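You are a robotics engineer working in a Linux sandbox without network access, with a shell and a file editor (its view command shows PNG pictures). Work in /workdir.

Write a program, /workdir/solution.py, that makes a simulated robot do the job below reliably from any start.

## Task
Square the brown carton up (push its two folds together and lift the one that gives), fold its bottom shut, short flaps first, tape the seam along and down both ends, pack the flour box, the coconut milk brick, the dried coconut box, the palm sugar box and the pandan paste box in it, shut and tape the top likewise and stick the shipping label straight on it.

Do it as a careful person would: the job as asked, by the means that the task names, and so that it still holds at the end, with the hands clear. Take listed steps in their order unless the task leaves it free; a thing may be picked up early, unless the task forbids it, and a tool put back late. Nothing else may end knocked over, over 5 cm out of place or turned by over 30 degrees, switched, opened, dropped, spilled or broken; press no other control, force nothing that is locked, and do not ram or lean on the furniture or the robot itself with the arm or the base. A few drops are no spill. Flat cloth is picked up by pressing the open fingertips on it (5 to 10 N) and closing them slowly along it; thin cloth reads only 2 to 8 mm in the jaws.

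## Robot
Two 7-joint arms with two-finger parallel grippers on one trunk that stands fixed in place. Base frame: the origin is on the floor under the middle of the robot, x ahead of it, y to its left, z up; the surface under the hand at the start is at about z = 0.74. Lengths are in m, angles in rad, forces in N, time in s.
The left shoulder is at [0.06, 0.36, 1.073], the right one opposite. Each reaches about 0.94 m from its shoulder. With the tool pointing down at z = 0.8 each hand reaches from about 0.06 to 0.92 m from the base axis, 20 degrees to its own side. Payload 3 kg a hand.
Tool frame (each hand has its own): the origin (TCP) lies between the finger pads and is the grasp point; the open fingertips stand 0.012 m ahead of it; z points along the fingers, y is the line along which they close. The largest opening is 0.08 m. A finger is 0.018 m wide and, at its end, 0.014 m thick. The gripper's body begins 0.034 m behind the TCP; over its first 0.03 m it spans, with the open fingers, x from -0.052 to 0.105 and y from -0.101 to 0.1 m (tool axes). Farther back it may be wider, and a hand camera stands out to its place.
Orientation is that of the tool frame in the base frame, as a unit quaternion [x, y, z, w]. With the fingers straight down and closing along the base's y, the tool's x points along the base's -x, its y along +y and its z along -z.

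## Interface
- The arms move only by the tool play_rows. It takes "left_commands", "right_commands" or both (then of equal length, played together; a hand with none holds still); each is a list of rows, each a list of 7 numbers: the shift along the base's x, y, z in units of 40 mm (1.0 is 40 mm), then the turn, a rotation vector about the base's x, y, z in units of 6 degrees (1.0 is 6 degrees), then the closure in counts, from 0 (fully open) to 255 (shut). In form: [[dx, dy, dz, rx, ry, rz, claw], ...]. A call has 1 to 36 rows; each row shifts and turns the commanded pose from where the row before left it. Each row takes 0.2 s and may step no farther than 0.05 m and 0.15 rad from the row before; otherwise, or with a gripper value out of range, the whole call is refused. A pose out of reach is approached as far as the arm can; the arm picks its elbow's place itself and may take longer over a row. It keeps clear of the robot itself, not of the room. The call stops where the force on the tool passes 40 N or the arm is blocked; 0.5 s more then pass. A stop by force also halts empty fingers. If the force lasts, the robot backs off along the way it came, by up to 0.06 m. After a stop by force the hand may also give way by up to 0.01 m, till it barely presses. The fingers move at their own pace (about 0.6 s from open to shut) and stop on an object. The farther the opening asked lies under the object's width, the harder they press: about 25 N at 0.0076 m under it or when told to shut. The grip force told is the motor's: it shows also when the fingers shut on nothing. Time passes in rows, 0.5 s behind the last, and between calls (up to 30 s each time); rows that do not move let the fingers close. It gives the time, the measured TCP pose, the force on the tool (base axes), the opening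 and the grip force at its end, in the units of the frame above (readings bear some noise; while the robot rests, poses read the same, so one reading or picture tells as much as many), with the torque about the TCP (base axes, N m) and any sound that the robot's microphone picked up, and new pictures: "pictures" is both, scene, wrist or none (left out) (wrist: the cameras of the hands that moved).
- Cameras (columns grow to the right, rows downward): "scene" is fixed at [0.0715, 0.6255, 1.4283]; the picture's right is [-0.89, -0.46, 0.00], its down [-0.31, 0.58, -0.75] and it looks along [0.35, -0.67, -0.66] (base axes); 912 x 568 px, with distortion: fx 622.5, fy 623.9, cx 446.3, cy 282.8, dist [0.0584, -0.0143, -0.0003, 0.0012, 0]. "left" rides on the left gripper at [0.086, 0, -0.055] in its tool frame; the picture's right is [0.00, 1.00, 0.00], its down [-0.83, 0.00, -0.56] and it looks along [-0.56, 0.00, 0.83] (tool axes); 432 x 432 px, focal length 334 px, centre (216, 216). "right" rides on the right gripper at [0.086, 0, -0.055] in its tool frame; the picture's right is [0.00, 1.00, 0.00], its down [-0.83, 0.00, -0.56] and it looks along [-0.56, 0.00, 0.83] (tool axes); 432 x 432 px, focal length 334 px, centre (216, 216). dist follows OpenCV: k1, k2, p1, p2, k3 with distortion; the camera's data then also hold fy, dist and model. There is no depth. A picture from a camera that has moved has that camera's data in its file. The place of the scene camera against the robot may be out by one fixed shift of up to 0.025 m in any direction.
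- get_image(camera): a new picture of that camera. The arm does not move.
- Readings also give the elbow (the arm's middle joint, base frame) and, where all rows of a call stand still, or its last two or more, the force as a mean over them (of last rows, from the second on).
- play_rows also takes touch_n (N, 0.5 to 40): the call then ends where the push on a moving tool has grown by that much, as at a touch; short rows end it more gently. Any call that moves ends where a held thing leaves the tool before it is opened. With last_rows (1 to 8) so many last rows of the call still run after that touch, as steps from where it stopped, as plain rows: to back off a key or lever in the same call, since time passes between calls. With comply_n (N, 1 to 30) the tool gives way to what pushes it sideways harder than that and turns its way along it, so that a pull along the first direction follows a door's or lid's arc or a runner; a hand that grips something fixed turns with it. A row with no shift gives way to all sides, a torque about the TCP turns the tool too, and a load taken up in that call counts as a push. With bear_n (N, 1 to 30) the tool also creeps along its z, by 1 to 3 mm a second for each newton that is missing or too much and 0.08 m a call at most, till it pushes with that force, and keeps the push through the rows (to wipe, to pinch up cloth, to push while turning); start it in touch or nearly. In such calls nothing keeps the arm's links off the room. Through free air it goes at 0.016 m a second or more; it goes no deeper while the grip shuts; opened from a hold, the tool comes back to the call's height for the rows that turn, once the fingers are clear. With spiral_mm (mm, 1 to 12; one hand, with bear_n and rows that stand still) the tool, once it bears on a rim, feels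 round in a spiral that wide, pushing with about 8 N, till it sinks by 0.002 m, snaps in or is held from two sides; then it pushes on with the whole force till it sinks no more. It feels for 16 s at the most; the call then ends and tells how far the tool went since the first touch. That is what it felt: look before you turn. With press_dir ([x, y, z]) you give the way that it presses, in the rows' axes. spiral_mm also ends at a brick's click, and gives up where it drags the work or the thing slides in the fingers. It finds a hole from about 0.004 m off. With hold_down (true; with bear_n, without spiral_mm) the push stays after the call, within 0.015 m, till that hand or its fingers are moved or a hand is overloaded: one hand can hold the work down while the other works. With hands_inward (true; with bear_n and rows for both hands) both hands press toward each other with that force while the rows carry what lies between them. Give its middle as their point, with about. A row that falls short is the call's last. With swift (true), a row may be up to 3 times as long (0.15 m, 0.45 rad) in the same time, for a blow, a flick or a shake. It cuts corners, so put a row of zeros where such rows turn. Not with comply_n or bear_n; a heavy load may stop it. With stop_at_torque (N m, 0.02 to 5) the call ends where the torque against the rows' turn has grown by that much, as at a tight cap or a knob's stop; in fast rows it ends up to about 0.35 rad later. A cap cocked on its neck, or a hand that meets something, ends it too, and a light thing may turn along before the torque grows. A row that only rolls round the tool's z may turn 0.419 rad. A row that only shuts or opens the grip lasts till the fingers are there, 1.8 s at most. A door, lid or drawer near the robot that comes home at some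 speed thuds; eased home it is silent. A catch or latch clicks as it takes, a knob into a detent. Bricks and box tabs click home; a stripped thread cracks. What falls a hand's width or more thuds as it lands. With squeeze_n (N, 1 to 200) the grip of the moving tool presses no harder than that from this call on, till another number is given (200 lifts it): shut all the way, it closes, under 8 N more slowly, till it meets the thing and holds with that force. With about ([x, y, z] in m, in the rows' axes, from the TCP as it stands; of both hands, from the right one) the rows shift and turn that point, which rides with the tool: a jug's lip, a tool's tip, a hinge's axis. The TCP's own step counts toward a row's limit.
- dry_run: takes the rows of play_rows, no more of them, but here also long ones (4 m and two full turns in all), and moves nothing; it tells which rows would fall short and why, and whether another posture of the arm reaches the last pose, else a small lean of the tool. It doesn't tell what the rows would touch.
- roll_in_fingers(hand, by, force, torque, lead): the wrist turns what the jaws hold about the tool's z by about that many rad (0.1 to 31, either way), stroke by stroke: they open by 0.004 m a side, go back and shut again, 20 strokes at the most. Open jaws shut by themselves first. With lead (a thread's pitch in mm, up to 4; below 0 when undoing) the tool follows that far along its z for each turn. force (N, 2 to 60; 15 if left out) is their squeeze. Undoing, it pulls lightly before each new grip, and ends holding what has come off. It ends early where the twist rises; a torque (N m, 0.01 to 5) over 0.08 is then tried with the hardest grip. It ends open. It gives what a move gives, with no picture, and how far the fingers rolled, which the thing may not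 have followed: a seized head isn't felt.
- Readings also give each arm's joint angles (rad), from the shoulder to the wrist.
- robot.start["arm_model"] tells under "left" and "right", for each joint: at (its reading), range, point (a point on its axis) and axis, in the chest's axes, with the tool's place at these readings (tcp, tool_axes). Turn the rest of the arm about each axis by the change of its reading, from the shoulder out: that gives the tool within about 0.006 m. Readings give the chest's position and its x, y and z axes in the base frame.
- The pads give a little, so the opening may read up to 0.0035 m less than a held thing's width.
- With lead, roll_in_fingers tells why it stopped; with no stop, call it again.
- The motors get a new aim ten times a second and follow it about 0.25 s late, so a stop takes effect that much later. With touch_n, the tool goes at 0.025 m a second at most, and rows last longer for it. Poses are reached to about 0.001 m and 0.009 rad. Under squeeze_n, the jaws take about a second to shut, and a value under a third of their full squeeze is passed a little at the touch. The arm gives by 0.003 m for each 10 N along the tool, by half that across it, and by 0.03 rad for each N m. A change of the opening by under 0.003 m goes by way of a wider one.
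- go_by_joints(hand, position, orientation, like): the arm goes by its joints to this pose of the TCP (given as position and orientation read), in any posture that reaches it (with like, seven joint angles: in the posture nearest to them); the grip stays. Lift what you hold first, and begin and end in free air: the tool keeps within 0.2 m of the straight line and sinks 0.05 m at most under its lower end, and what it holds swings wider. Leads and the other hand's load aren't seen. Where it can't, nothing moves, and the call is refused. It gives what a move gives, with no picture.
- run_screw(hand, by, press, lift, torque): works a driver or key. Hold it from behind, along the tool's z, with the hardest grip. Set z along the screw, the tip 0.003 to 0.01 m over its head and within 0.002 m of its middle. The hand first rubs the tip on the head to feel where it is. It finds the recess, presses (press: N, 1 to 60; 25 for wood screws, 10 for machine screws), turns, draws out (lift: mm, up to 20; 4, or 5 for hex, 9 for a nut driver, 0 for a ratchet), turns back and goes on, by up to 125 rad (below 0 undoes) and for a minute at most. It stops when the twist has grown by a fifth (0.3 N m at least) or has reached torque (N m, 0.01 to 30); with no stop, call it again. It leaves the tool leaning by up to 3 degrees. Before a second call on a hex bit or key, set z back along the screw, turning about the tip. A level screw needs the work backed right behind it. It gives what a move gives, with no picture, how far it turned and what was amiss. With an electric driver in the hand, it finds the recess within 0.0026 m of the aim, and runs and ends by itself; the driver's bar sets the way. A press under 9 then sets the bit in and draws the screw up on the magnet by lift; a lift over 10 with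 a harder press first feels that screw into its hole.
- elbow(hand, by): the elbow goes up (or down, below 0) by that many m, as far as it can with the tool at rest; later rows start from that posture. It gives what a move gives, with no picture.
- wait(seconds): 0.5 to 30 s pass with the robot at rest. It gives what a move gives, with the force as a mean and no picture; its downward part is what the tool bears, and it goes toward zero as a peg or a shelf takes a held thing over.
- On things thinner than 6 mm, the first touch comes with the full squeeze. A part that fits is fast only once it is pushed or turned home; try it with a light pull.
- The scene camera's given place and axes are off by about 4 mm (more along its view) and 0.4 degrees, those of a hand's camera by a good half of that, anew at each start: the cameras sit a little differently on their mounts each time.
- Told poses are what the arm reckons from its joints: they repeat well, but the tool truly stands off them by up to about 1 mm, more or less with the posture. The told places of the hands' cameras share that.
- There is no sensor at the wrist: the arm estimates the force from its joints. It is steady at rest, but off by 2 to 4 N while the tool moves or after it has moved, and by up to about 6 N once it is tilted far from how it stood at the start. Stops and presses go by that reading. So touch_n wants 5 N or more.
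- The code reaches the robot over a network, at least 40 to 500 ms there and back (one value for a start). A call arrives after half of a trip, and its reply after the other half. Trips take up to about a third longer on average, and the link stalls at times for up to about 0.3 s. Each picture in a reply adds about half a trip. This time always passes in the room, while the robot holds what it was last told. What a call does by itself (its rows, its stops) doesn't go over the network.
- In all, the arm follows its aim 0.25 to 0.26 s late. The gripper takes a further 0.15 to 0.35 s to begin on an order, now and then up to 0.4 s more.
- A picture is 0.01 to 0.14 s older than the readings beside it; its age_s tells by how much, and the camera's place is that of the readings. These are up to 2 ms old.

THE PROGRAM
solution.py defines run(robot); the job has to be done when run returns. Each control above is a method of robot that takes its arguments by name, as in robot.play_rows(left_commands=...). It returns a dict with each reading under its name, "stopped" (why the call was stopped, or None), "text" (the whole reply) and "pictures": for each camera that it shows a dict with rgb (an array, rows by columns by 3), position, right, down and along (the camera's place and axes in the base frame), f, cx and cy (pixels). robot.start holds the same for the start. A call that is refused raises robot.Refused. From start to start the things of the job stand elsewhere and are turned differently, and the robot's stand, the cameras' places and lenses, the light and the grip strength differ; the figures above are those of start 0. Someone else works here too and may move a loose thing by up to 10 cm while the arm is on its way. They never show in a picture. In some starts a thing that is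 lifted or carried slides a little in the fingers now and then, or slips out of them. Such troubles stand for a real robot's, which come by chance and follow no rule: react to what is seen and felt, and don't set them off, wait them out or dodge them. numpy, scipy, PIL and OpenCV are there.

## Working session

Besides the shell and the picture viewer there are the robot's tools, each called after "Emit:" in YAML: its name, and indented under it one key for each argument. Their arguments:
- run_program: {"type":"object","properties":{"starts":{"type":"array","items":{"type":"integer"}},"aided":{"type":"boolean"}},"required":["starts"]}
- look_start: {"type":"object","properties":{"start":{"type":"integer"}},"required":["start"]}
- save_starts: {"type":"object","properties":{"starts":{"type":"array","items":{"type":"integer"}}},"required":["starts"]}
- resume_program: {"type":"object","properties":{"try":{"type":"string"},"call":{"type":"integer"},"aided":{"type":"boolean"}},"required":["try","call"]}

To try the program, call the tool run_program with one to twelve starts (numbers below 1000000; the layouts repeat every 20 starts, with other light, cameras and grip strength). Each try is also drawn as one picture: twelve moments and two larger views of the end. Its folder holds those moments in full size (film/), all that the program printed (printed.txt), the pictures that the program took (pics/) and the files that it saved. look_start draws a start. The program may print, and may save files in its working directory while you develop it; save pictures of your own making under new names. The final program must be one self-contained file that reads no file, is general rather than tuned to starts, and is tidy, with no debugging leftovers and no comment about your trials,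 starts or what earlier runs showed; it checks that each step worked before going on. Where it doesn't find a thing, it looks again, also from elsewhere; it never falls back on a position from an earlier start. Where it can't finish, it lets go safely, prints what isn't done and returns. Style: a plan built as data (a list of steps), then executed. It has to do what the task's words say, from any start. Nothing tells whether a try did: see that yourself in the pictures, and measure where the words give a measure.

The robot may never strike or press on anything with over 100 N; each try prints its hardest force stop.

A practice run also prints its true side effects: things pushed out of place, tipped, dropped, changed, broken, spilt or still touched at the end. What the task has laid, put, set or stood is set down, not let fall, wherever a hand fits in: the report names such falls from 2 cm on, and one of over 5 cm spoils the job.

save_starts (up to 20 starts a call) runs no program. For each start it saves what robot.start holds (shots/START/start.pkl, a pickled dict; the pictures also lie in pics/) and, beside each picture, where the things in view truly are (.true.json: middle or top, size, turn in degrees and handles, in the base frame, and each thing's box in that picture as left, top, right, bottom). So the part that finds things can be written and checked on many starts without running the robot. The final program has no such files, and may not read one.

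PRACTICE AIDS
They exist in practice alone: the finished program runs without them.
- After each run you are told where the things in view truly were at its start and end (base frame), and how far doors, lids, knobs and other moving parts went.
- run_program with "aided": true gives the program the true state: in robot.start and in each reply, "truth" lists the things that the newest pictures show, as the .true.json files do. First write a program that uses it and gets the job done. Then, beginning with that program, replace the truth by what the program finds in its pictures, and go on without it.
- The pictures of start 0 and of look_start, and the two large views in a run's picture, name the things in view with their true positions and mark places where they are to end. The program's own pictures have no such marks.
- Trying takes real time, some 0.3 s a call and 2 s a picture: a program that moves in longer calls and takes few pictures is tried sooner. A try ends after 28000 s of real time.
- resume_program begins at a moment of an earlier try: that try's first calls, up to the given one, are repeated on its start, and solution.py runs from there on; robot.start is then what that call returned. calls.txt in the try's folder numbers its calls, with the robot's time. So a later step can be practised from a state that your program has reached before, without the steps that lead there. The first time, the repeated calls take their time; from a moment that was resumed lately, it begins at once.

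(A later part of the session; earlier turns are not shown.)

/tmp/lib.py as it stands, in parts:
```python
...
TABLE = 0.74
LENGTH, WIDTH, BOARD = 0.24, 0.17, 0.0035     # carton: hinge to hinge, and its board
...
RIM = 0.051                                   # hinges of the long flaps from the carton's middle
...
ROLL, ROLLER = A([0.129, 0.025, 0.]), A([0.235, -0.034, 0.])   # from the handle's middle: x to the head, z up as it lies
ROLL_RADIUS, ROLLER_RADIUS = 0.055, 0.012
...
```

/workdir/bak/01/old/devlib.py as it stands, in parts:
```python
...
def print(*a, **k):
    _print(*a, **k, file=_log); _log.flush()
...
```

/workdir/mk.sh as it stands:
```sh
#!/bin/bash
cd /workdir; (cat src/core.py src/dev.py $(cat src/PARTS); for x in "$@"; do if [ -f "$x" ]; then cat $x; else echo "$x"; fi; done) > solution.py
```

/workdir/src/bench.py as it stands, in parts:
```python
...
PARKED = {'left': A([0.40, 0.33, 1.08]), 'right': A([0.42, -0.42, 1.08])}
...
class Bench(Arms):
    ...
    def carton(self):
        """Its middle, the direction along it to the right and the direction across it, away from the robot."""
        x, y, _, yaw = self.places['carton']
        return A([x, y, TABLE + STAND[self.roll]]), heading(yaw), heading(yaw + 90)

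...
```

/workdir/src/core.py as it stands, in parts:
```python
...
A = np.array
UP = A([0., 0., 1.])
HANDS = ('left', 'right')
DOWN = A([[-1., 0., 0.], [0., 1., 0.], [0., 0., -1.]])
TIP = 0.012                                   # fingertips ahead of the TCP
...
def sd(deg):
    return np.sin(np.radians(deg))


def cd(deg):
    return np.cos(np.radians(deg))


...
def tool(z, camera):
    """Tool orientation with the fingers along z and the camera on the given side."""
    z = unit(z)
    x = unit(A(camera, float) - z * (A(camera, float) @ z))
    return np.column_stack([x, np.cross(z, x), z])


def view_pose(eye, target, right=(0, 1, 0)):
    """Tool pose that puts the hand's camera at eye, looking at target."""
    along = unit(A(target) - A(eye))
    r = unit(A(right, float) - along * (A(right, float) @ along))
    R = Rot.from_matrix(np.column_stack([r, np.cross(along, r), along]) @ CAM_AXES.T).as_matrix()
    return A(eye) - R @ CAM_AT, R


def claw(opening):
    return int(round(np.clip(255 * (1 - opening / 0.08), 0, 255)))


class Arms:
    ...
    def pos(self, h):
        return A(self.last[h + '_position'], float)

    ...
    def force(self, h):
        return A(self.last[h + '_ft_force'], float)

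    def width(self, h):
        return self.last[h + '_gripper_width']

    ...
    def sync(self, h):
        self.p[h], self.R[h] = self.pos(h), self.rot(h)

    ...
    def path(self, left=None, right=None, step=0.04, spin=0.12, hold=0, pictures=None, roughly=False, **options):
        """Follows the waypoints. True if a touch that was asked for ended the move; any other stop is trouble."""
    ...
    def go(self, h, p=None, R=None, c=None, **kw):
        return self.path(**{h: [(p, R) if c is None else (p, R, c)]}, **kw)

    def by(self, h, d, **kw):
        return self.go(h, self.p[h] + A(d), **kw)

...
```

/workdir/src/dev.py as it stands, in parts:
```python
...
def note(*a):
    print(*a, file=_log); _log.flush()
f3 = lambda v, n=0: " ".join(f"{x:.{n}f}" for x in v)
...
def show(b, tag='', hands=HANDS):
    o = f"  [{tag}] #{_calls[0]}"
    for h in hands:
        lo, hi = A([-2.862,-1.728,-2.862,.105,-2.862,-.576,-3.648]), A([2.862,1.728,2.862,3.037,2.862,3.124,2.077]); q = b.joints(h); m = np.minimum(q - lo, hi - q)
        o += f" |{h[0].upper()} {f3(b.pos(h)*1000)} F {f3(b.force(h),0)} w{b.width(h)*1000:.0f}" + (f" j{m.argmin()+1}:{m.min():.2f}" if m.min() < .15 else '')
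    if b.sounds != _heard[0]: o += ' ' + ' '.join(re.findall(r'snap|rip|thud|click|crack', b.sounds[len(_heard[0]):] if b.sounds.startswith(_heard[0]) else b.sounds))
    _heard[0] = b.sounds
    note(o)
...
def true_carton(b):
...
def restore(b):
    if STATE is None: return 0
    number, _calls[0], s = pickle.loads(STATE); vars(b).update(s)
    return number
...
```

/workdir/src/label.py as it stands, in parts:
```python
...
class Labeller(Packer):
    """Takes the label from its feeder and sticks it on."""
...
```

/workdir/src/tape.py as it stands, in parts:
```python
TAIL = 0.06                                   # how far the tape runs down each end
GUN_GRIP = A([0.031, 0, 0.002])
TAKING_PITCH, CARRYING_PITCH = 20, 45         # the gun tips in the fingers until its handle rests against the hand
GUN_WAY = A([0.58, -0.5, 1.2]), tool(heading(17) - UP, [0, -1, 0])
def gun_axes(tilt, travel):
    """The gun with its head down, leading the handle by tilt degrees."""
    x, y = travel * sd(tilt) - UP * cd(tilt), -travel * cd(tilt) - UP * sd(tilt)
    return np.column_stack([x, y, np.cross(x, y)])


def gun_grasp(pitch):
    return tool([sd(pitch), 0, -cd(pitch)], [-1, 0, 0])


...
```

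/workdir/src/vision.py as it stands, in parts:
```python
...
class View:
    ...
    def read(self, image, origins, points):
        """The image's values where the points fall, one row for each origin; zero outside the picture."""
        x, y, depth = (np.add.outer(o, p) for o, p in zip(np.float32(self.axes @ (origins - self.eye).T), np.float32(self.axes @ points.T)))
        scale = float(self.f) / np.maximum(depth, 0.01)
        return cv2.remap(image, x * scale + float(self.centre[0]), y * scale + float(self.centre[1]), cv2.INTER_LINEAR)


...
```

```bash
cd /workdir; sed -n '/^5 fold/,/^9 swing/p' runs/057_start0/log.txt | sed 's/; the commanded pose.*//' | cut -c1-190; sed -n '/^7 tape/,$p' runs/057_start4/log.txt | sed 's/; the commanded pose.*//' | cut -c1-190
```

```text
5 fold the long bottom flaps #51 t=181 real=211
   carton 0.35 @ 438 -71 -90 err -2.4 -0.3 0.0 z 136 up -1.00 res 1 rW=90 lB=66 rB=65 (s14)
  [straddle] #57 |L 388 -71 936 F 1 0 2 w80 |R 582 -239 1079 F 0 -0 0 w0
  [far shut] #59 |L 389 -70 936 F 2 -0 2 w80 |R 493 -117 948 F -3 -2 12 w0
  [near shut] #62 |L 389 -27 947 F 5 0 6 w0 |R 492 -117 947 F -1 -0 9 w0
6 swing it round for the gun #64 t=235 real=266
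   carton 0.26 @ 434 -77 -101 err -2.7 -3.8 -0.8 !! z 136 up -1.00 res 3 bW=88 lW=92 rW=92 bB=49 fB=50 (s16)
   spot 440 -100 room 36
  [clamp] #69 |L 461 63 890 F -3 12 -1 w30 |R 413 -210 892 F 0 -12 1 w30
  [turned] #71 |L 360 12 902 F -9 8 -1 w30 |R 520 -214 905 F 7 -8 -0 w30
  [down] #72 |L 360 12 890 F -9 9 -1 w30 |R 521 -214 893 F 8 -8 0 w30
7 tape the bottom #74 t=258 real=289
   carton 0.21 @ 436 -102 -55 err -3.6 -1.0 0.1 !! z 136 up -1.00 res 1 rW=90 bB=48 lB=87 rB=87 fB=48 (s18)
   gun 1.42 @ 425 -400 -1 err -3.1 0.0 1.3 z 29 (s19)
  [gun gripped] #82 |L 362 9 1141 F -0 -1 -1 w80 |R 456 -401 773 F 1 -1 -1 w22
  [lifted] #86 |L 362 9 1141 F -1 -0 -1 w80 |R 465 -401 868 F 2 0 -3 w22
   gun in hand 3.0 0.3 -3.2 97.1 17.4 -6.8
   gun in hand 2.7 0.2 -1.7 95.8 16.9 -8.5
  [hold] #94 |L 406 -53 944 F -1 0 9 w79 |R 598 -328 1172 F 2 -1 -3 w22 j7:-0.00
  [wall] #95 |L 406 -53 944 F 0 0 8 w79 |R 580 -304 1053 F 2 0 -4 w22
  [press] #96 |L 406 -53 944 F -0 0 8 w79 |R 570 -289 1053 F 3 -3 -2 w22
  [up] #97 |L 406 -53 944 F -0 0 8 w79 |R 569 -289 1102 F 3 -2 -3 w22
  [corner] #98 |L 406 -53 943 F -0 0 8 w79 |R 568 -286 1122 F 3 -3 -3 w22
  [top] #99 |L 406 -52 943 F -3 3 7 w79 |R 521 -220 1122 F 6 -6 -3 w34
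  [end] #103 |L 514 72 1052 F -2 0 -0 w0 |R 323 63 1128 F 2 -0 -2 w22
  [steady] #105 |L 501 -84 941 F -1 -0 -1 w0 |R 323 63 1128 F 2 -1 -3 w22
  [round] #107 |L 501 -84 941 F -0 -0 -1 w0 |R 271 136 1050 F 2 -1 3 w22
  [down] #108 |L 501 -84 942 F -0 0 -1 w0 |R 273 139 1014 F 6 5 26 w29
  [-44] #109 |L 501 -84 941 F -0 -0 -1 w0 |R 296 101 1044 F 4 -2 3 w26
  [-39] #110 |L 501 -84 941 F -1 -0 -1 w0 |R 304 88 1053 F 3 -2 4 w26
  [-34] #111 |L 503 -84 940 F 3 -3 -4 w0 |R 311 77 1063 F -1 2 5 w25
  [-29] #112 |L 505 -85 938 F 13 -13 -13 w0 |R 314 67 1074 F -12 11 11 w25
SHORT ['right hand out of reach, approached as far as the arm can: row 3 (row 3: the arm would meet the other arm; short by 0.032 m and 0.0 rad)']
TROUBLE ['tape:1041', 'by:182', 'go:179', 'path:175'] the right hand cannot get there
  [trouble] #115 |L 500 329 1081 F 0 1 -1 w80 |R 295 99 1148 F -1 -1 -3 w22
SHORT ['right hand out of reach, approached as far as the arm can: row 13 (row 13: joint 2, 7 at its end (1 is at the shoulder); short by 0.007 m and 0.052 rad)']
   gun in hand 16.6 0.4 -5.0 109.3 17.7 -19.0
  [hold] #128 |L 405 -52 939 F 0 -0 -1 w80 |R 597 -328 1172 F 2 -1 -2 w22
  [wall] #129 |L 405 -52 939 F 1 -0 -1 w80 |R 580 -304 1052 F 2 0 -3 w22
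  [press] #130 |L 405 -52 939 F 0 -1 -1 w80 |R 569 -287 1052 F 1 -1 -5 w22
  [up] #131 |L 405 -52 939 F 1 -1 -1 w80 |R 569 -287 1100 F 1 -1 -4 w22
  [corner] #132 |L 405 -52 939 F 1 -0 -1 w80 |R 568 -286 1120 F 3 -1 -3 w22
  [top] #133 |L 405 -52 939 F 1 0 -1 w80 |R 521 -218 1120 F 2 -0 -3 w22
  [end] #137 |L 513 74 1051 F -2 2 -2 w0 |R 323 63 1127 F 2 -1 -3 w22
  [steady] #139 |L 501 -83 940 F -2 1 -0 w0 |R 323 63 1127 F 2 -1 -3 w22
  [round] #141 |L 501 -83 940 F -2 0 -1 w0 |R 271 136 1048 F 2 -3 -2 w22
  [down] #142 |L 500 -83 940 F -2 1 -1 w0 |R 272 136 1005 F 3 -1 9 w22
  [-44] #143 |L 501 -83 940 F -2 0 -1 w0 |R 296 101 1041 F 2 -0 -5 w22
  [-39] #144 |L 501 -83 940 F -2 0 -1 w0 |R 303 89 1051 F 2 -0 -2 w22
  [-34] #145 |L 501 -83 940 F -2 1 -1 w0 |R 313 76 1060 F 1 -1 -5 w22
  [-29] #146 |L 501 -83 940 F -1 1 -1 w0 |R 323 62 1066 F 0 -1 -3 w22
   unrolled False cut False
8 put the gun back #150 t=460 real=584
  [gun down] #153 |L 499 330 1081 F 1 0 -1 w80 |R 454 -399 778 F -2 -2 12 w22
9 swing it back #155 t=474 real=603
7 tape the bottom #74 t=288 real=305
   carton 0.26 @ 513 -97 -57 err -1.2 0.5 -1.2 z 136 up -1.00 res 1 rW=90 bB=49 lB=87 rB=87 fB=48 (s18)
   gun 1.35 @ 560 -514 13 err -2.7 -0.4 0.6 z 29 (s19)
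  [gun gripped] #82 |L 439 15 1140 F -0 -0 1 w80 |R 591 -507 772 F -2 -1 -2 w22
  [lifted] #86 |L 439 15 1140 F 0 -1 1 w80 |R 601 -504 867 F -2 0 -4 w22
   gun in hand 1.9 -0.0 -1.3 96.0 16.8 -2.6
   gun in hand 1.9 0.4 -1.6 94.9 17.3 -2.6
  [hold] #94 |L 484 -43 944 F -1 -2 14 w79 |R 664 -329 1172 F -1 -2 -5 w22 j7:0.12
  [wall] #95 |L 484 -43 944 F -2 -1 13 w79 |R 648 -304 1052 F -1 -3 -3 w22
  [press] #96 |L 484 -43 944 F -1 -0 12 w79 |R 638 -290 1052 F 2 -7 -4 w22
  [up] #97 |L 484 -42 944 F -2 0 12 w79 |R 637 -289 1101 F 0 -7 -5 w22 rip rip
  [corner] #98 |L 484 -42 944 F 0 -2 10 w79 |R 636 -286 1121 F -1 -6 -4 w22
  [top] #99 |L 484 -42 944 F -3 2 11 w79 |R 591 -219 1122 F 3 -11 -4 w34 rip rip
  [end] #103 |L 595 79 1051 F -0 -1 2 w0 |R 404 71 1128 F -3 -2 -5 w22 snap thud
SHORT ['left hand out of reach, approached as far as the arm can: row 8 (row 8: the arm would meet the other arm; short by 0.019 m and 0.0 rad)']
TROUBLE ['tape:1025', 'path:175'] the left hand cannot get there
  [trouble] #104 |L 581 -41 997 F 0 -2 1 w0 j3:0.11 |R 404 71 1128 F -3 -1 -6 w22
SHORT ['left hand out of reach, approached as far as the arm can: row 11 (row 11: the arm would meet the other arm; short by 0.014 m and 0.07 rad)']
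SHORT ['right hand out of reach, approached as far as the arm can: row 4 (row 4: the arm would meet the other arm; short by 0.018 m and 0.122 rad)']
SHORT ['right hand out of reach, approached as far as the arm can: row 1 (row 1: the arm would meet the other arm; short by 0.026 m and 0.105 rad)']
TROUBLE ['tape:1002', 'path:175'] the right hand cannot get there
  [trouble] #112 |L 513 102 1076 F 15 8 -3 w80 |R 398 67 1130 F -19 -8 -4 w22
SHORT ['left hand out of reach, approached as far as the arm can: row 4 (row 4: the arm would meet the other arm; short by 0.02 m and 0.105 rad)']
STOPPED stopped in row 6 (right hand): the force on the tool passed its limit at 40 N (the readings are from after the stop)
```

View /workdir/runs/057_start0/film.png

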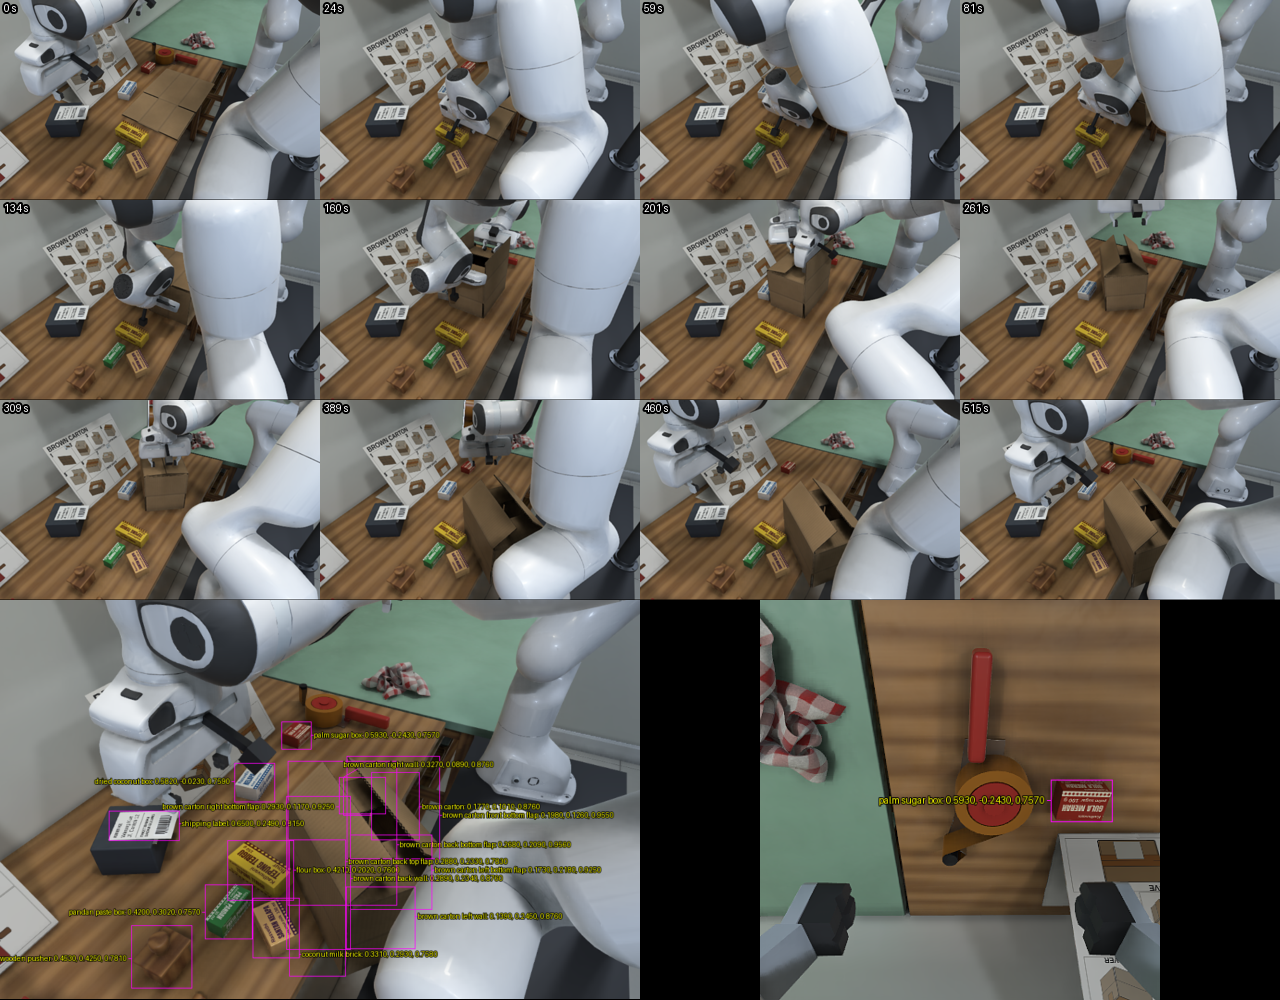

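```bash
cd /workdir; for s in 7 13; do sed -n '/^7 tape/,/TROUBLE/p' runs/057_start$s/log.txt | sed 's/; the commanded pose.*//' | cut -c1-150 | tail -n +6; done; cat exp/t8.py; cat runs/044_start4/log.txt | cut -c1-200 | head -40
```

```text
   gun in hand 2.2 -0.0 -1.4 96.1 16.7 -3.1
   gun in hand 1.1 0.0 -1.3 94.9 17.2 -3.2
  [hold] #94 |L 441 -51 944 F -1 1 13 w79 |R 632 -331 1173 F -0 1 -4 w22
  [wall] #95 |L 441 -52 944 F -1 0 12 w79 |R 616 -305 1053 F -2 -1 -3 w22
  [press] #96 |L 441 -52 944 F -1 0 12 w79 |R 605 -292 1053 F 3 -2 -3 w22
  [up] #97 |L 441 -51 943 F -1 1 11 w79 |R 604 -291 1103 F 1 -1 -4 w22 rip
  [corner] #98 |L 441 -51 943 F -1 0 11 w79 |R 604 -289 1122 F 1 -0 -5 w22
  [top] #99 |L 441 -50 943 F -3 3 11 w80 |R 557 -222 1122 F 5 -6 -3 w34 rip rip
  [end] #103 |L 548 74 1051 F -1 -1 -0 w0 |R 360 61 1129 F -2 -3 -4 w22
  [steady] #105 |L 535 -82 941 F -1 -0 -1 w0 j3:0.06 |R 361 61 1129 F -3 2 -6 w22
SHORT ['right hand out of reach, approached as far as the arm can: row 2 (row 2: the arm would meet the other arm; short by 0.004 m and 0.017 rad)']
TROUBLE ['tape:1029', 'path:175'] the right hand cannot get there
   gun in hand 2.7 -0.7 -2.2 97.1 16.4 -4.4
   gun in hand 1.9 0.1 -1.0 95.6 17.3 -3.0
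  [hold] #94 |L 444 -48 944 F -2 2 12 w79 |R 636 -329 1172 F 0 -2 -3 w22
  [wall] #95 |L 444 -48 943 F -1 1 10 w79 |R 618 -304 1051 F -0 -0 -4 w22
  [press] #96 |L 444 -48 943 F 0 1 11 w79 |R 608 -290 1052 F 3 -5 -3 w22
  [up] #97 |L 444 -48 943 F -1 2 10 w79 |R 608 -290 1101 F 3 -3 -5 w22 rip rip
  [corner] #98 |L 444 -48 943 F 0 2 10 w79 |R 606 -287 1121 F 1 -1 -4 w22 rip
  [top] #99 |L 443 -46 943 F -1 6 13 w79 |R 561 -222 1122 F 6 -10 -5 w32 rip
  [end] #103 |L 551 77 1050 F 0 1 -1 w0 |R 362 59 1127 F 1 -2 -4 w22 snap
  [steady] #105 |L 538 -79 941 F -1 1 -1 w0 j3:0.13 |R 362 60 1127 F 1 -0 -5 w22
SHORT ['right hand out of reach, approached as far as the arm can: row 1 (row 1: the arm would meet the other arm; short by 0.004 m and 0.017 rad)']
TROUBLE ['tape:1029', 'path:175'] the right hand cannot get there
def heard(b):
    l = [l for l in b.last['text'].split('\n') if 'hear' in l]
    if l: note('     ', l)
def run(robot):
    b = Arms(robot)
    c = A([0.540, -0.124, 0.876]); u = heading(-55.3); t = -u; w = np.cross(UP, u)
    top = c + UP * (RIM + BOARD)
    pg = A([0.030, 0, 0.002]); Rg = tool([sd(45), 0, -cd(45)], [-1, 0, 0])
    def pose(s, h, tilt):
        Gn = gun_axes(tilt, t); q = top + t * s + UP * h
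        return q - Gn @ ROLLER + Gn @ pg, Gn @ Rg
    e = 0.1235 + 0.012; H = ['right']
    RL = tool(-w * sd(25) - UP * cd(25), w + t * 0.5)
    b.go('left', top + w * 0.16 + t * 0.1 + UP * 0.12, RL, 255)
    b.path(right=[pose(0.0, 0.010, 5), pose(0.06, 0.010, -15), pose(0.11, 0.010, -35)], step=0.008, spin=0.04, hold=3); show(b, 'end')
    at = top + w * 0.055 - t * 0.02 - RL[:, 2] * TIP
    b.path(left=[(at + UP * 0.04, None), (at + UP * 0.006, None)], step=0.02)
    b.go('left', at - UP * 0.001, step=0.002, hold=3); show(b, 'hold')
    for s, h, be in ((0.1235, 0.010, -45), (e, 0.010, -56), (e + 0.008, 0.006, -60), (e + 0.008, -0.008, -60), (e, -0.012, -60), (e - 0.006, -0.014, -60), (e - 0.006, -0.03, -60), (e - 0.006, -0.06, -60)):
        b.go('right', *pose(s, h, be), step=0.004, spin=0.04, hold=3, pictures='scene'); show(b, f3([s*1000, h*1000, be]), H); heard(b)
    true_carton(b, False); joints(b, 'right')
    for be in (-54, -48, -42, -36, -30):
        b.go('right', *pose(e - 0.006, -0.06, be), spin=0.04, hold=3); show(b, be, H); heard(b)
    b.go('right', *pose(e + 0.06, -0.06, -30), step=0.005, hold=3, pictures='both'); show(b, 'away'); heard(b); true_carton(b, False)
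    b.by('left', UP * 0.1 + w * 0.1)
    b.go('left', A([0.6, 0.25, 1.1]), DOWN, 0)
    b.by('right', UP * 0.2); b.go('right', A([0.55, -0.5, 1.2]), tool(heading(17) * sd(45) - UP * cd(45), [0, -1, 0]), pictures='both')
    b.go('left', *view_pose(top + t * 0.25 + UP * 0.15, top + t * 0.11, w), pictures='both'); true_carton(b, False)
[end] t=475.9 | L 615 50 1050 e 0 1 -0 0.3d F -2 -1 1 w 0.0 | R 425 38 1127 e 0 -1 -1 1.0d F -1 -2 -0 w 22.1
[hold] t=481.4 | L 602 -106 945 e 1 0 4 0.3d F -2 0 11 w 0.0 | R 425 38 1127 e -0 -1 -1 1.0d F -0 -2 -1 w 22.1
[124 10 -45] t=485.6 | R 398 75 1108 e -1 -1 -1 0.7d F -1 -2 -3 w 21.9
[136 10 -56] t=490.0 | R 375 110 1083 e -0 -0 -0 0.7d F -1 -2 -6 w 21.9
[144 6 -60] t=493.0 | R 365 125 1068 e -0 -0 -1 0.6d F -3 -2 -5 w 21.9
[144 -8 -60] t=495.6 | R 365 125 1054 e -0 -0 -1 0.6d F -2 -2 -5 w 21.9
[136 -12 -60] t=497.9 | R 369 118 1050 e -1 0 -1 0.3d F -5 0 -5 w 22.1
[130 -14 -60] t=500.1 | R 370 114 1048 e -3 1 -1 0.5d F -5 3 -6 w 22.1
      ['heard: rip']
[130 -30 -60] t=502.6 | R 371 114 1032 e -3 1 -1 0.4d F -6 1 -5 w 22.1
      ['heard: rip']
[130 -60 -60] t=506.0 | R 372 115 1002 e -2 1 -0 0.5d F -6 2 -5 w 22.3
      ['heard: rip']
    C 540 -126 876 yaw -54.6 eh -0.00 -0.00 -1.00 res 0 bW=90 lW=90 rW=90 bB=90 lB=90 rB=90 fB=90
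    q right 1.17 0.18 0.10 2.24 -1.47 1.19 -1.97 elbow 0.11 -0.23 1.37
[-54] t=508.4 | R 380 102 1018 e -2 1 -1 0.1d F -5 3 -6 w 22.3
[-48] t=510.6 | R 390 88 1032 e -1 0 -1 0.3d F -4 1 -6 w 22.3
[-42] t=512.9 | R 399 74 1045 e -2 0 -0 0.6d F -4 3 -6 w 22.3
      ['heard: snap']
[-36] t=515.0 | R 409 60 1058 e -3 2 2 0.5d F -7 6 -4 w 22.3
[-30] t=517.2 | R 419 45 1069 e -4 4 4 0.7d F -10 7 2 w 22.5
[away] t=521.5 | L 603 -107 945 e 2 -1 4 0.5d F 1 -2 9 w 0.0 | R 385 96 1064 e -0 0 -1 1.0d F -1 -3 -6 w 22.3
    C 541 -127 876 yaw -54.2 eh 0.00 -0.00 -1.00 res 1 bW=90 lW=90 bB=90 lB=90 fB=90 bT=1 rT=0
SHORT ['left hand out of reach, approached as far as the arm can: row 4 (row 4: the arm would meet the other arm; short by 0.009 m and 0.0 rad)']
    C 544 -124 876 yaw -54.0 eh -0.00 0.00 -1.00 res 1 bW=90 lW=90 bB=90 lB=90 rB=90 fB=90 lT=-0
```

```bash
cd /workdir; ls exp; tail -32 runs/041_start4/solution.py; cut -c1-220 runs/041_start4/log.txt | tail -22
```

```text
a1.py
a2.py
a3.py
a4.py
a5.py
a6.py
b1.py
b2.py
c1.py
c2.py
c3.py
c4.py
c5.py
c6.py
d1.py
d2.py
e1.py
e2.py
e3.py
g1.py
g2.py
g3.py
g4.py
g5.py
l1.py
p1.py
p2.py
s1.py
s2.py
t1.py
t10.py
t2.py
t3.py
t4.py
t5.py
t6.py
t7.py
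t8.py
t9.py
v1.py
    b.path(left=[(near(0, 0.04)[0] + UP * 0.07, *near(0)[1:]), near(0, 0.015)]); show(b, 'near'); joints(b, 'left')
    for aa in ((0, 10, 20, 30), (40, 50, 60, 70, 80, 88)):
        b.path(left=[near(a) for a in aa], step=0.008, hold=1); show(b, aa[-1]); true_carton(b)
    b.wait(15)
    b.path(left=[near(a) for a in (75, 60, 45, 35)] + [(near(35, 0.03)[0] + UP * 0.06 - u * 0.1, None)],
           right=[far(a) for a in (75, 60, 45, 35)] + [(far(35, 0.03)[0] + UP * 0.06 + u * 0.1, None)], step=0.015)
    true_carton(b)


ROLLER = A([0.235, -0.034, 0.])               # in the gun's frame: x to its head, z up as it lies


def gun_axes(tilt, travel):
    """The gun with its head down, leading the handle by tilt degrees."""
    x, y = travel * sd(tilt) - UP * cd(tilt), -travel * cd(tilt) - UP * sd(tilt)
    return np.column_stack([x, y, np.cross(x, y)])
def run(robot):
    b = Arms(robot)
    c = A([0.540, -0.124, 0.876]); u = heading(-55.3); t = -u; w = np.cross(UP, u)
    top = c + UP * (RIM + BOARD)
    pg = A([0.030, 0, 0.002]); Rg = tool([sd(45), 0, -cd(45)], [-1, 0, 0])
    def pose(s, h, tilt):
        Gn = gun_axes(tilt, t); q = top + t * s + UP * h
        return q - Gn @ ROLLER + Gn @ pg, Gn @ Rg
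    e = -0.1235 - 0.012; H = ['right']
    b.go('right', *pose(e - 0.01, -0.05, 20), hold=3); show(b, 'wall')
    b.go('right', *pose(e + 0.010, -0.05, 20), step=0.003, hold=4); show(b, 'press')
    b.go('right', *pose(e + 0.010, -0.01, 20), step=0.004, hold=3); show(b, 'up')
    for a in (0, 20, 45, 70, 90):
        b.go('right', *pose(-0.1235 - 0.012 * cd(a) + 0.010 * cd(a), 0.012 * sd(a) - 0.002 * sd(a), 20), step=0.003, hold=3); show(b, a, H)
    b.go('right', *pose(-0.04, 0.010, 20), step=0.005, hold=3); show(b, 'top'); joints(b, 'right'); true_carton(b)
    b.by('left', UP * 0.1, step=0.01, pictures='both'); show(b, 'left up'); true_carton(b, False)
[wall] t=436.4 | L 505 -76 943 e 0 0 -0 0.0d F -1 -2 13 w 78.9 | R 679 -329 1061 e -0 -1 -0 0.5d F -0 -2 -4 w 21.9
[press] t=439.5 | L 505 -76 943 e 0 0 -0 0.0d F -0 -2 12 w 78.9 | R 669 -315 1062 e 1 -3 0 1.9d F 1 -6 -4 w 22.1
[up] t=443.0 | L 505 -76 943 e 0 0 -0 0.0d F -1 -0 13 w 78.9 | R 669 -315 1102 e 1 -2 1 1.7d F 0 -5 -5 w 22.1
[0] t=445.4 | R 669 -314 1113 e 1 -2 1 1.5d F 0 -5 -4 w 22.1
[20] t=447.3 | R 669 -314 1116 e 1 -2 1 1.0d F -1 -4 -3 w 22.1
[45] t=449.2 | R 668 -312 1119 e 0 -1 0 0.5d F -2 -2 -6 w 22.1
[70] t=451.0 | R 668 -312 1121 e 1 -1 -0 0.5d F -2 -2 -6 w 22.1
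[90] t=452.7 | R 667 -312 1122 e 1 -1 1 0.5d F -2 -2 -6 w 22.1
[top] t=457.6 | L 505 -76 942 e -0 0 -2 0.2d F 0 -2 10 w 79.4 | R 620 -244 1122 e 1 -2 1 0.6d F -1 -3 2 w 21.9
    q right 1.57 -0.87 -1.38 2.36 -0.55 0.40 -3.15 elbow 0.14 -0.59 1.29
    C 540 -124 876 yaw -55.3 eh -0.00 -0.00 -1.00 res 1 bW=90 lW=90 bB=90 lB=90 rB=90 fB=90 lT=-0 fT=0
[left up] t=461.2 | L 504 -75 1038 e -1 1 -5 0.2d F 0 0 1 w 80.0 | R 620 -244 1122 e 0 -2 1 0.5d F -1 -2 -0 w 21.9
    C 540 -124 876 yaw -55.2 eh 0.00 0.00 -1.00 res 1 bW=90 lW=90 rW=90 bB=90 lB=90 rB=90 fB=90
```

```bash
cd /workdir; cat >> src/dev.py <<'EOF'
def fl(b):
    o = ''
    for t in sorted(b.last.get('truth', []), key=lambda t: t['name']):
        w = t['name'].split()
        if w[:2] == ['brown', 'carton'] and 'now' in t and (w[3] == ('top' if b.roll > 0 else 'bottom') or w[2:4] == ['right', 'wall']): o += f" {w[2][0]}{w[3][0].upper()}={t['now']:.1f}"
    c, _ = true_carton(b); note('        ', f3(c[:2] * 1000) + f' {c[3]:.1f}' if c is not None else '', _.split(' res')[0], o)
def load(b, run, step):
    vars(b).update(pickle.load(open(f'/workdir/runs/{run}/state{step:02d}.pk', 'rb'))[2])
    for h in HANDS: b.sync(h); b.c[h] = 255 if b.last[h + '_finger_force'] > 3 else claw(b.width(h))
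EOF
cat > st.py <<'EOF'
import sys
print('STATE =', open(f'/workdir/runs/{sys.argv[1]}/state{int(sys.argv[2]):02d}.pk','rb').read())
EOF
cat > exp/u1.py <<'EOF'
def run(robot):
    self = b = Labeller(robot); LIMIT[:] = [200, 600]; restore(b)
    for h in HANDS: b.sync(h)
    b.c = {'left': 0, 'right': 255}; b.places['carton'] = A([.5142, -.0975, TABLE, -55.8])
    c, u, w = self.carton(); top, t = c + UP * (RIM + BOARD), -u
    grip, grasp = GUN_GRIP - [0.001, 0, 0], gun_grasp(CARRYING_PITCH)
    end, ride = LENGTH / 2 + BOARD + ROLLER_RADIUS, ROLLER_RADIUS - 0.002
    def pose(along, up, tilt):
        G = gun_axes(tilt, t)
        return top + t * along + UP * up + G @ (grip - ROLLER), G @ grasp
    def S(tag):
        show(b, tag); note('         F t,w,z', f3([b.force('right') @ t, b.force('right') @ w, b.force('right')[2]]), 'M', f3(A(b.last['right_moment']) @ np.column_stack([t, w, UP]), 2)); fl(b)
    P = dict(pictures='both')
    self.path(right=[GUN_WAY, pose(-end - 0.04, 0.06, 20)], left=[(top + t * 0.06 + UP * 0.2, tool(-UP, t), 0)], **P); S('over')
    self.go('left', top + t * 0.06 + UP * 0.10, tool(-UP, t), 0, squeeze_n=200)
    self.go('left', top + t * 0.06 + UP * (TIP + 0.004), step=0.008, **P); S('near')
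    self.by('left', -UP * 0.008, step=0.002, hold=2, **P); S('hold')
    self.path(right=[pose(-end - 0.02, 0, 20), pose(-end - 0.01, -TAIL, 20)], step=0.02, hold=3); S('wall')
    self.go('right', *pose(-end + 0.010, -TAIL, 20), step=0.003, hold=3); S('press')
    self.go('right', *pose(-end + 0.010, -0.01, 20), step=0.004, hold=3, **P); S('up')
    self.path(right=[pose(-end + ROLLER_RADIUS - 0.002 * cd(a), ride * sd(a), 20) for a in (0, 20, 45, 70, 90)], step=0.003, hold=3, **P); S('corner')
    for s in (-.115, -.105, -.09, -.07):
        self.go('right', *pose(s, ride, 20), step=0.005, hold=3, **P); S(s)
EOF
python3 st.py 057_start4 7 > /tmp/st.py; ./mk.sh /tmp/st.py exp/u1.py
```

```text
(no output)
```

Emit:
resume_program:
  try: "057_start4"
  call: 88
  aided: true

```text
start 4: the program ran to its end; ended at 358 s after 12 calls; force stops 0; side effects: kit carton back bottom is still touched; kit carton front bottom is still touched; kit gun is still touched; picture: runs/058_start4/film.png
truly, at the start (base frame, m): brown carton middle [0.518, -0.103, 0.742], turned -90.0 degrees; flour box middle [0.556, 0.106, 0.76], turned 20.0 degrees; brown carton inside top [0.473, -0.103, 0.828], turned -90.0 degrees; coconut milk brick middle [0.492, 0.274, 0.758], turned -14.0 degrees; dried coconut box middle [0.75, 0.028, 0.759], turned -112.0 degrees; palm sugar box middle [0.741, -0.165, 0.757], turned 2.0 degrees; pandan paste box middle [0.663, 0.21, 0.757], turned -151.0 degrees; shipping label middle [0.79, 0.185, 0.815], turned -59.0 degrees; wooden pusher middle [0.603, 0.325, 0.781], turned -90.0 degrees; brown carton back top flap middle [0.612, -0.273, 0.752], turned to 0.0 degrees (shut 90.0, open 0.0); brown carton front top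 flap middle [0.612, -0.103, 0.742], turned to 0.0 degrees (shut 90.0, open 0.0); brown carton back wall middle [0.518, -0.273, 0.752], turned to 178.0 degrees (shut 90.0, open 0.0); brown carton left top flap middle [0.608, -0.068, 0.749], turned to 0.0 degrees (shut 90.0, open 0.0); crank handle middle [0.49, 0.376, 0.753], turned 0.0 degrees; carton leaflet middle [0.932, -0.185, 0.873], turned -90.0 degrees; brown carton left wall middle [0.518, -0.068, 0.749], turned to 2.0 degrees (shut 90.0, open 0.0)
truly, at the end (base frame, m): brown carton middle [0.443, -0.145, 0.877], turned -56.0 degrees; flour box middle [0.556, 0.106, 0.76], turned 20.0 degrees; brown carton inside top [0.514, -0.097, 0.921], turned -56.0 degrees; coconut milk brick middle [0.492, 0.274, 0.758], turned -14.0 degrees; dried coconut box middle [0.75, 0.028, 0.759], turned -112.0 degrees; palm sugar box middle [0.741, -0.165, 0.757], turned 2.0 degrees; pandan paste box middle [0.663, 0.21, 0.757], turned -151.0 degrees; shipping label middle [0.79, 0.185, 0.815], turned -59.0 degrees; brown carton left bottom flap middle [0.47, -0.031, 0.924], turned to 89.5 degrees (shut 90.0, open 0.0); brown carton front bottom flap middle [0.478, -0.121, 0.93], turned to 86.0 degrees (shut 90.0, open 0.0); brown carton back bottom flap middle [0.551, -0.072, 0.93], turned to 86.6 degrees (shut 90.0, open 0.0); red tape gun middle [0.622, -0.252, 1.058], turned 106.0 degrees; brown carton left wall middle [0.446, 0.004, 0.876], turned to 89.9 degrees (shut 90.0, open 0.0); brown carton back wall middle [0.586, -0.048, 0.877], turned to 90.1 degrees (shut 90.0, open 0.0); brown carton right bottom flap middle [0.559, -0.162, 0.924], turned to 89.5 degrees (shut 90.0, open 0.0); brown carton left top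 flap middle [0.446, 0.004, 0.786], turned to -0.0 degrees (shut 90.0, open 0.0)
truly, parts that move: brown carton back top flap turns from 90 (shut) to 0 (open) degrees: 0 at the start, -0.5 to 5.4 on the way, 0.3 at the end; brown carton front top flap turns from 90 (shut) to 0 (open) degrees: 0 at the start, -1.1 to 3 on the way, 1.2 at the end; brown carton back wall turns from 90 (shut) to 0 (open) degrees: 178 at the start, 46.9 to 178 on the way, 90.1 at the end; brown carton left top flap turns from 90 (shut) to 0 (open) degrees: 0 at the start, 0 to 0 on the way, -0 at the end; brown carton left wall turns from 90 (shut) to 0 (open) degrees: 2 at the start, 2 to 133.1 on the way, 89.9 at the end; brown carton left bottom flap turns from 90 (shut) to 0 (open) degrees: 0 at the start, 0 to 113.7 on the way, 89.5 at the end; brown carton front bottom flap turns from 90 (shut) to 0 (open) degrees: 0 at the start, 0 to 86 on the way, 86 at the end; brown carton back bottom flap turns from 90 (shut) to 0 (open) degrees: 0 at the start, 0 to 86.6 on the way, 86.6 at the end
```

```bash
cd /workdir; cat runs/058_start4/log.txt | cut -c1-150; ls runs/058_start4/pics/*png | tail -8
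```

```text
  [over] #75 |L 480 -49 1130 F 0 -0 1 w80 |R 668 -328 1172 F -2 -3 -4 w22 j7:0.13
         F t,w,z -1 -3 -4 M -0.33 -0.19 -0.11
         514 -97 -55.7 z 136 up -1.00  bB=48.8 fB=48.4 lB=87.2 rB=87.2 rW=89.9
  [near] #77 |L 481 -49 951 F 1 -1 11 w79 |R 668 -327 1172 F -1 -2 -5 w22 j7:0.13
         F t,w,z -1 -2 -5 M -0.39 -0.06 -0.06
         515 -97 -55.9 z 136 up -1.00  bB=78.1 fB=77.2 lB=89.1 rB=89.1
  [hold] #78 |L 482 -48 945 F -1 1 12 w79 |R 668 -328 1172 F -1 -2 -5 w22 j7:0.13
         F t,w,z -2 -2 -5 M -0.38 -0.04 -0.01
         515 -97 -55.9 z 136 up -1.00  bB=85.6 fB=84.9 lB=89.5 rB=89.5
  [wall] #79 |L 482 -48 945 F -1 1 12 w79 |R 651 -303 1052 F -0 -3 -3 w22
         F t,w,z -2 -2 -3 M -0.24 0.08 0.00
         515 -97 -55.9 z 136 up -1.00  bB=85.9 fB=85.3 lB=89.5 rB=89.5
  [press] #80 |L 482 -48 945 F -1 1 12 w79 |R 641 -288 1053 F 2 -6 -5 w22
         F t,w,z -6 -2 -5 M -0.31 -0.85 0.06
         515 -97 -55.9 z 136 up -1.00  bB=85.9 fB=85.3 lB=89.5 rB=89.5
  [up] #81 |L 482 -48 944 F -1 1 12 w79 |R 640 -287 1101 F 1 -7 -5 w22 rip rip
         F t,w,z -7 -3 -5 M -0.39 -0.63 -0.03
         515 -97 -55.8 z 136 up -1.00  bB=86.5 fB=85.9 lB=89.5 rB=89.5
  [corner] #82 |L 482 -48 944 F -0 0 11 w79 |R 639 -285 1121 F -1 -5 -5 w22
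         F t,w,z -4 -4 -5 M -0.35 -0.42 -0.19
         515 -97 -55.8 z 136 up -1.00  bB=86.5 fB=85.9 lB=89.5 rB=89.5
  [-0.115] #83 |L 481 -48 944 F -1 0 11 w79 |R 635 -279 1124 F 2 -8 -0 w22 rip
         F t,w,z -8 -3 -0 M -0.37 -0.99 -0.19
         515 -97 -55.7 z 136 up -1.00  bB=86.6 fB=86.0 lB=89.5 rB=89.5
  [-0.105] #84 |L 481 -48 944 F -1 1 10 w79 |R 631 -273 1126 F 5 -11 6 w23
         F t,w,z -12 -2 6 M -0.52 -1.16 -0.17
         515 -97 -55.7 z 136 up -1.00  bB=86.6 fB=86.0 lB=89.5 rB=89.5
  [-0.09] #85 |L 481 -48 944 F -2 0 10 w79 |R 623 -262 1130 F 6 -12 15 w25
         F t,w,z -14 -2 15 M -0.44 -1.18 -0.31
         515 -97 -55.7 z 136 up -1.00  bB=86.6 fB=86.0 lB=89.5 rB=89.5
  [-0.07] #86 |L 481 -48 944 F -2 2 12 w79 |R 610 -242 1122 F 2 -7 -6 w29 rip
         F t,w,z -7 -2 -6 M -0.41 -1.50 -0.19
         514 -97 -55.8 z 136 up -1.00  bB=86.6 fB=86.0 lB=89.5 rB=89.5
runs/058_start4/pics/123_right.png
runs/058_start4/pics/123_scene.png
runs/058_start4/pics/124_right.png
runs/058_start4/pics/124_scene.png
runs/058_start4/pics/125_right.png
runs/058_start4/pics/125_scene.png
runs/058_start4/pics/126_right.png
runs/058_start4/pics/126_scene.png
```

```bash
cd /workdir
head -14 exp/u1.py > exp/uh.py; sed -i '$d' exp/uh.py; cat exp/uh.py | tail -3; cp exp/uh.py exp/u2.py; cat >> exp/u2.py <<'EOF'
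    self.path(right=[GUN_WAY, pose(-end - 0.04, 0.06, 20)], left=[(top + t * 0.06 + UP * 0.2, tool(-UP, t), 0)])
    self.go('left', top + t * 0.06 + UP * 0.10, tool(-UP, t), 0, squeeze_n=200)
    self.go('left', top + t * 0.06 + UP * TIP, step=0.008, hold=1)
    for _ in range(2):
        self.by('left', -UP * min(0.006, self.pos('left')[2] - top[2] - TIP + 0.0008), step=0.002, hold=1)
    S('hold')
    self.path(right=[pose(-end - 0.02, 0, 20), pose(-end - 0.01, -TAIL, 20)], step=0.02, hold=1)
    self.go('right', *pose(-end + 0.010, -TAIL, 20), step=0.003, hold=3); S('press')
    self.go('right', *pose(-end + 0.010, -0.01, 20), step=0.004, hold=3)
    self.path(right=[pose(-end + ROLLER_RADIUS - 0.002 * cd(a), ride * sd(a), 20) for a in (0, 20, 45, 70, 90)], step=0.003, hold=3); S('corner')
    for s in (-.10, -.04):
        self.go('right', *pose(s, ride, 20), step=0.005, hold=3); S(s)
    self.path(left=[(self.p['left'] + UP * 0.1, None), (top + t * 0.2 + w * 0.2 + UP * 0.15, None), (PARKED['left'] + [0.1, 0, 0], DOWN, 0)], step=0.02); S('left up')
    for s, be in ((0, 5), (.06, -15), (.11, -35)):
        self.go('right', *pose(s, ride - 0.001, be), step=0.008, spin=0.04, hold=3, pictures='scene'); S(s)
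    for along, up, tilt in ((-0.012, ride, -45), (0, ride, -56), (0.008, 0.006, -60), (0.008, -0.008, -60), (0, -0.012, -60), (-0.004, -0.014, -60), (-.004, -.035, -60), (-.004, -TAIL, -60)):
        self.go('right', *pose(end + along, up, tilt), step=0.004, spin=0.04, hold=3, pictures='scene'); S((along, up, tilt))
    for tilt in (-48, -42, -36, -30):
        self.go('right', *pose(end - 0.004, -TAIL, tilt), spin=0.04, hold=3, pictures='scene'); S(tilt)
        if 'snap' in self.sounds: break
    self.go('right', *pose(end + 0.04, -TAIL, tilt), step=0.008, pictures='scene'); S('off')
    self.by('right', UP * 0.15); self.go('right', *GUN_WAY, pictures='scene'); S('way')
    b.go('left', *view_pose(top + t * 0.25 + UP * 0.15, top + t * 0.11, w), pictures='both'); S('look')
EOF
./mk.sh /tmp/st.py exp/u2.py
```

```text
    def S(tag):
        show(b, tag); note('         F t,w,z', f3([b.force('right') @ t, b.force('right') @ w, b.force('right')[2]]), 'M', f3(A(b.last['right_moment']) @ np.column_stack([t, w, UP]), 2)); fl(b)
    P = dict(pictures='both')
```

Emit:
resume_program:
  try: "057_start4"
  call: 88
  aided: true

```text
start 4: the program ran to its end; ended at 414 s after 28 calls; force stops 0; side effects: kit gun is still touched; picture: runs/059_start4/film.png
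truly, at the start (base frame, m): brown carton middle [0.518, -0.103, 0.742], turned -90.0 degrees; flour box middle [0.556, 0.106, 0.76], turned 20.0 degrees; brown carton inside top [0.473, -0.103, 0.828], turned -90.0 degrees; coconut milk brick middle [0.492, 0.274, 0.758], turned -14.0 degrees; dried coconut box middle [0.75, 0.028, 0.759], turned -112.0 degrees; palm sugar box middle [0.741, -0.165, 0.757], turned 2.0 degrees; pandan paste box middle [0.663, 0.21, 0.757], turned -151.0 degrees; shipping label middle [0.79, 0.185, 0.815], turned -59.0 degrees; wooden pusher middle [0.603, 0.325, 0.781], turned -90.0 degrees; brown carton back top flap middle [0.612, -0.273, 0.752], turned to 0.0 degrees (shut 90.0, open 0.0); brown carton front top flap middle [0.612, -0.103, 0.742], turned to 0.0 degrees (shut 90.0, open 0.0); brown carton back wall middle [0.518, -0.273, 0.752], turned to 178.0 degrees (shut 90.0, open 0.0); brown carton left top flap middle [0.608, -0.068, 0.749], turned to 0.0 degrees (shut 90.0, open 0.0); crank handle middle [0.49, 0.376, 0.753], turned 0.0 degrees; carton leaflet middle [0.932, -0.185, 0.873], turned -90.0 degrees; brown carton left wall middle [0.518, -0.068, 0.749], turned to 2.0 degrees (shut 90.0, open 0.0)
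truly, at the end (base frame, m): flour box middle [0.552, 0.134, 0.76], turned -5.0 degrees; coconut milk brick middle [0.492, 0.274, 0.758], turned -14.0 degrees; dried coconut box middle [0.75, 0.028, 0.759], turned -112.0 degrees; palm sugar box middle [0.741, -0.165, 0.757], turned 2.0 degrees; pandan paste box middle [0.663, 0.21, 0.757], turned -151.0 degrees; shipping label middle [0.79, 0.185, 0.815], turned -59.0 degrees; red tape gun middle [0.597, -0.438, 1.156], turned 67.0 degrees; wooden pusher middle [0.603, 0.325, 0.781], turned -90.0 degrees
truly, parts that move: brown carton back top flap turns from 90 (shut) to 0 (open) degrees: 0 at the start, 0 to 0 on the way, 0 at the end; brown carton front top flap turns from 90 (shut) to 0 (open) degrees: 0 at the start, 0 to 0 on the way, 0 at the end; brown carton back wall turns from 90 (shut) to 0 (open) degrees: 178 at the start, 90.1 to 178 on the way, 90.1 at the end; brown carton left top flap turns from 90 (shut) to 0 (open) degrees: 0 at the start, 0 to 0 on the way, -0 at the end; brown carton left wall turns from 90 (shut) to 0 (open) degrees: 2 at the start, 2 to 89.9 on the way, 89.9 at the end; brown carton left bottom flap turns from 90 (shut) to 0 (open) degrees: 87.2 at the start, 87.2 to 90 on the way, 90 at the end; brown carton back bottom flap turns from 90 (shut) to 0 (open) degrees: 48.8 at the start, 48.8 to 90.3 on the way, 90.3 at the end; brown carton front bottom flap turns from 90 (shut) to 0 (open) degrees: 48.4 at the start, 48.4 to 90.3 on the way, 90.3 at the end
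```

```bash
cd /workdir; cat runs/059_start4/log.txt | sed 's/|L[^|]*|R/R/; s/  */ /g' | paste - - - | cut -c1-190;  ls runs/059_start4/pics/*png | tail -3
```

```text
 [hold] #79 R 668 -327 1172 F -1 -2 -5 w22 j7:0.14	 F t,w,z -1 -2 -5 M -0.37 -0.04 -0.11	 515 -97 -55.8 z 136 up -1.00 bB=89.3 fB=88.7 lB=89.7 rB=89.7
 [press] #81 R 641 -288 1052 F 3 -6 -5 w22	 F t,w,z -7 -1 -5 M -0.36 -0.77 0.09	 515 -97 -55.8 z 136 up -1.00 bB=90.0 fB=89.5 lB=89.7 rB=89.7
 [corner] #83 R 639 -285 1122 F -1 -3 -4 w22 rip rip	 F t,w,z -2 -2 -4 M -0.36 -0.16 -0.10	 515 -97 -55.8 z 136 up -1.00 bB=90.0 fB=89.9 lB=89.7 rB=89.7
 [-0.1] #84 R 628 -270 1129 F 6 -13 12 w23 rip	 F t,w,z -14 -2 12 M -0.43 -0.97 -0.13	 515 -97 -55.7 z 136 up -1.00 bB=90.3 fB=90.3 lB=90.0 rB=90.0
 [-0.04] #85 R 594 -219 1121 F 3 -11 -5 w34 rip	 F t,w,z -11 -3 -5 M -0.52 -1.83 -0.19	 514 -97 -55.8 z 136 up -1.00 bB=90.3 fB=90.3 lB=90.0 rB=90.0
 [left up] #86 R 593 -215 1120 F -1 -1 -5 w22 rip snap thud	 F t,w,z -1 -2 -5 M -0.40 -0.23 0.01	 
 [0] #87 R 542 -141 1140 F -2 -2 -5 w22	 F t,w,z -1 -3 -5 M -0.34 0.05 -0.03	 
 [0.06] #88 R 467 -32 1146 F -1 -1 -4 w22	 F t,w,z -0 -2 -4 M -0.27 0.22 -0.04	 
 [0.11] #89 R 400 67 1126 F -2 0 -4 w22	 F t,w,z 1 -2 -4 M -0.24 0.37 -0.20	 
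 [(-0.012, 0.01, -45)] #90 R 375 104 1108 F -2 -2 -6 w22	 F t,w,z -1 -2 -6 M -0.46 0.27 -0.02	 
 [(0, 0.01, -56)] #91 R 351 139 1082 F -3 -2 -6 w22	 F t,w,z 0 -3 -6 M -0.35 0.23 0.00	 
 [(0.008, 0.006, -60)] #92 R 342 154 1067 F 0 -1 -5 w22	 F t,w,z -1 -0 -5 M -0.03 0.26 -0.17	 
 [(0.008, -0.008, -60)] #93 R 342 154 1053 F -1 -0 -6 w22	 F t,w,z 0 -1 -6 M -0.06 0.25 -0.08	 
 [(0, -0.012, -60)] #94 R 347 147 1049 F -3 -0 -6 w22	 F t,w,z 1 -3 -6 M -0.15 0.25 -0.04	 
 [(-0.004, -0.014, -60)] #95 R 348 144 1048 F -2 -1 -7 w22	 F t,w,z -0 -2 -7 M -0.27 0.24 0.00	 
 [(-0.004, -0.035, -60)] #96 R 348 144 1026 F -3 -2 -6 w22	 F t,w,z 0 -3 -6 M -0.21 0.36 0.13	 
 [(-0.004, -0.06, -60)] #97 R 349 144 1001 F -3 -2 -6 w22	 F t,w,z 0 -4 -6 M -0.27 0.36 0.16	 
 [-48] #98 R 366 118 1032 F -5 -0 -6 w22	 F t,w,z 2 -4 -6 M -0.37 0.12 -0.18	 
 [off] #99 R 341 155 1032 F -2 -1 -5 w22	 F t,w,z -0 -2 -5 M -0.28 0.41 -0.12	 
 [way] #101 R 582 -498 1200 F -1 -2 -5 w22	 F t,w,z -1 -2 -5 M -0.07 -0.32 0.14	 
 [look] #102 R 582 -499 1199 F -3 -1 -6 w22	 F t,w,z 0 -3 -6 M -0.15 -0.27 -0.09	 
runs/059_start4/pics/143_scene.png
runs/059_start4/pics/144_left.png
runs/059_start4/pics/144_scene.png
```

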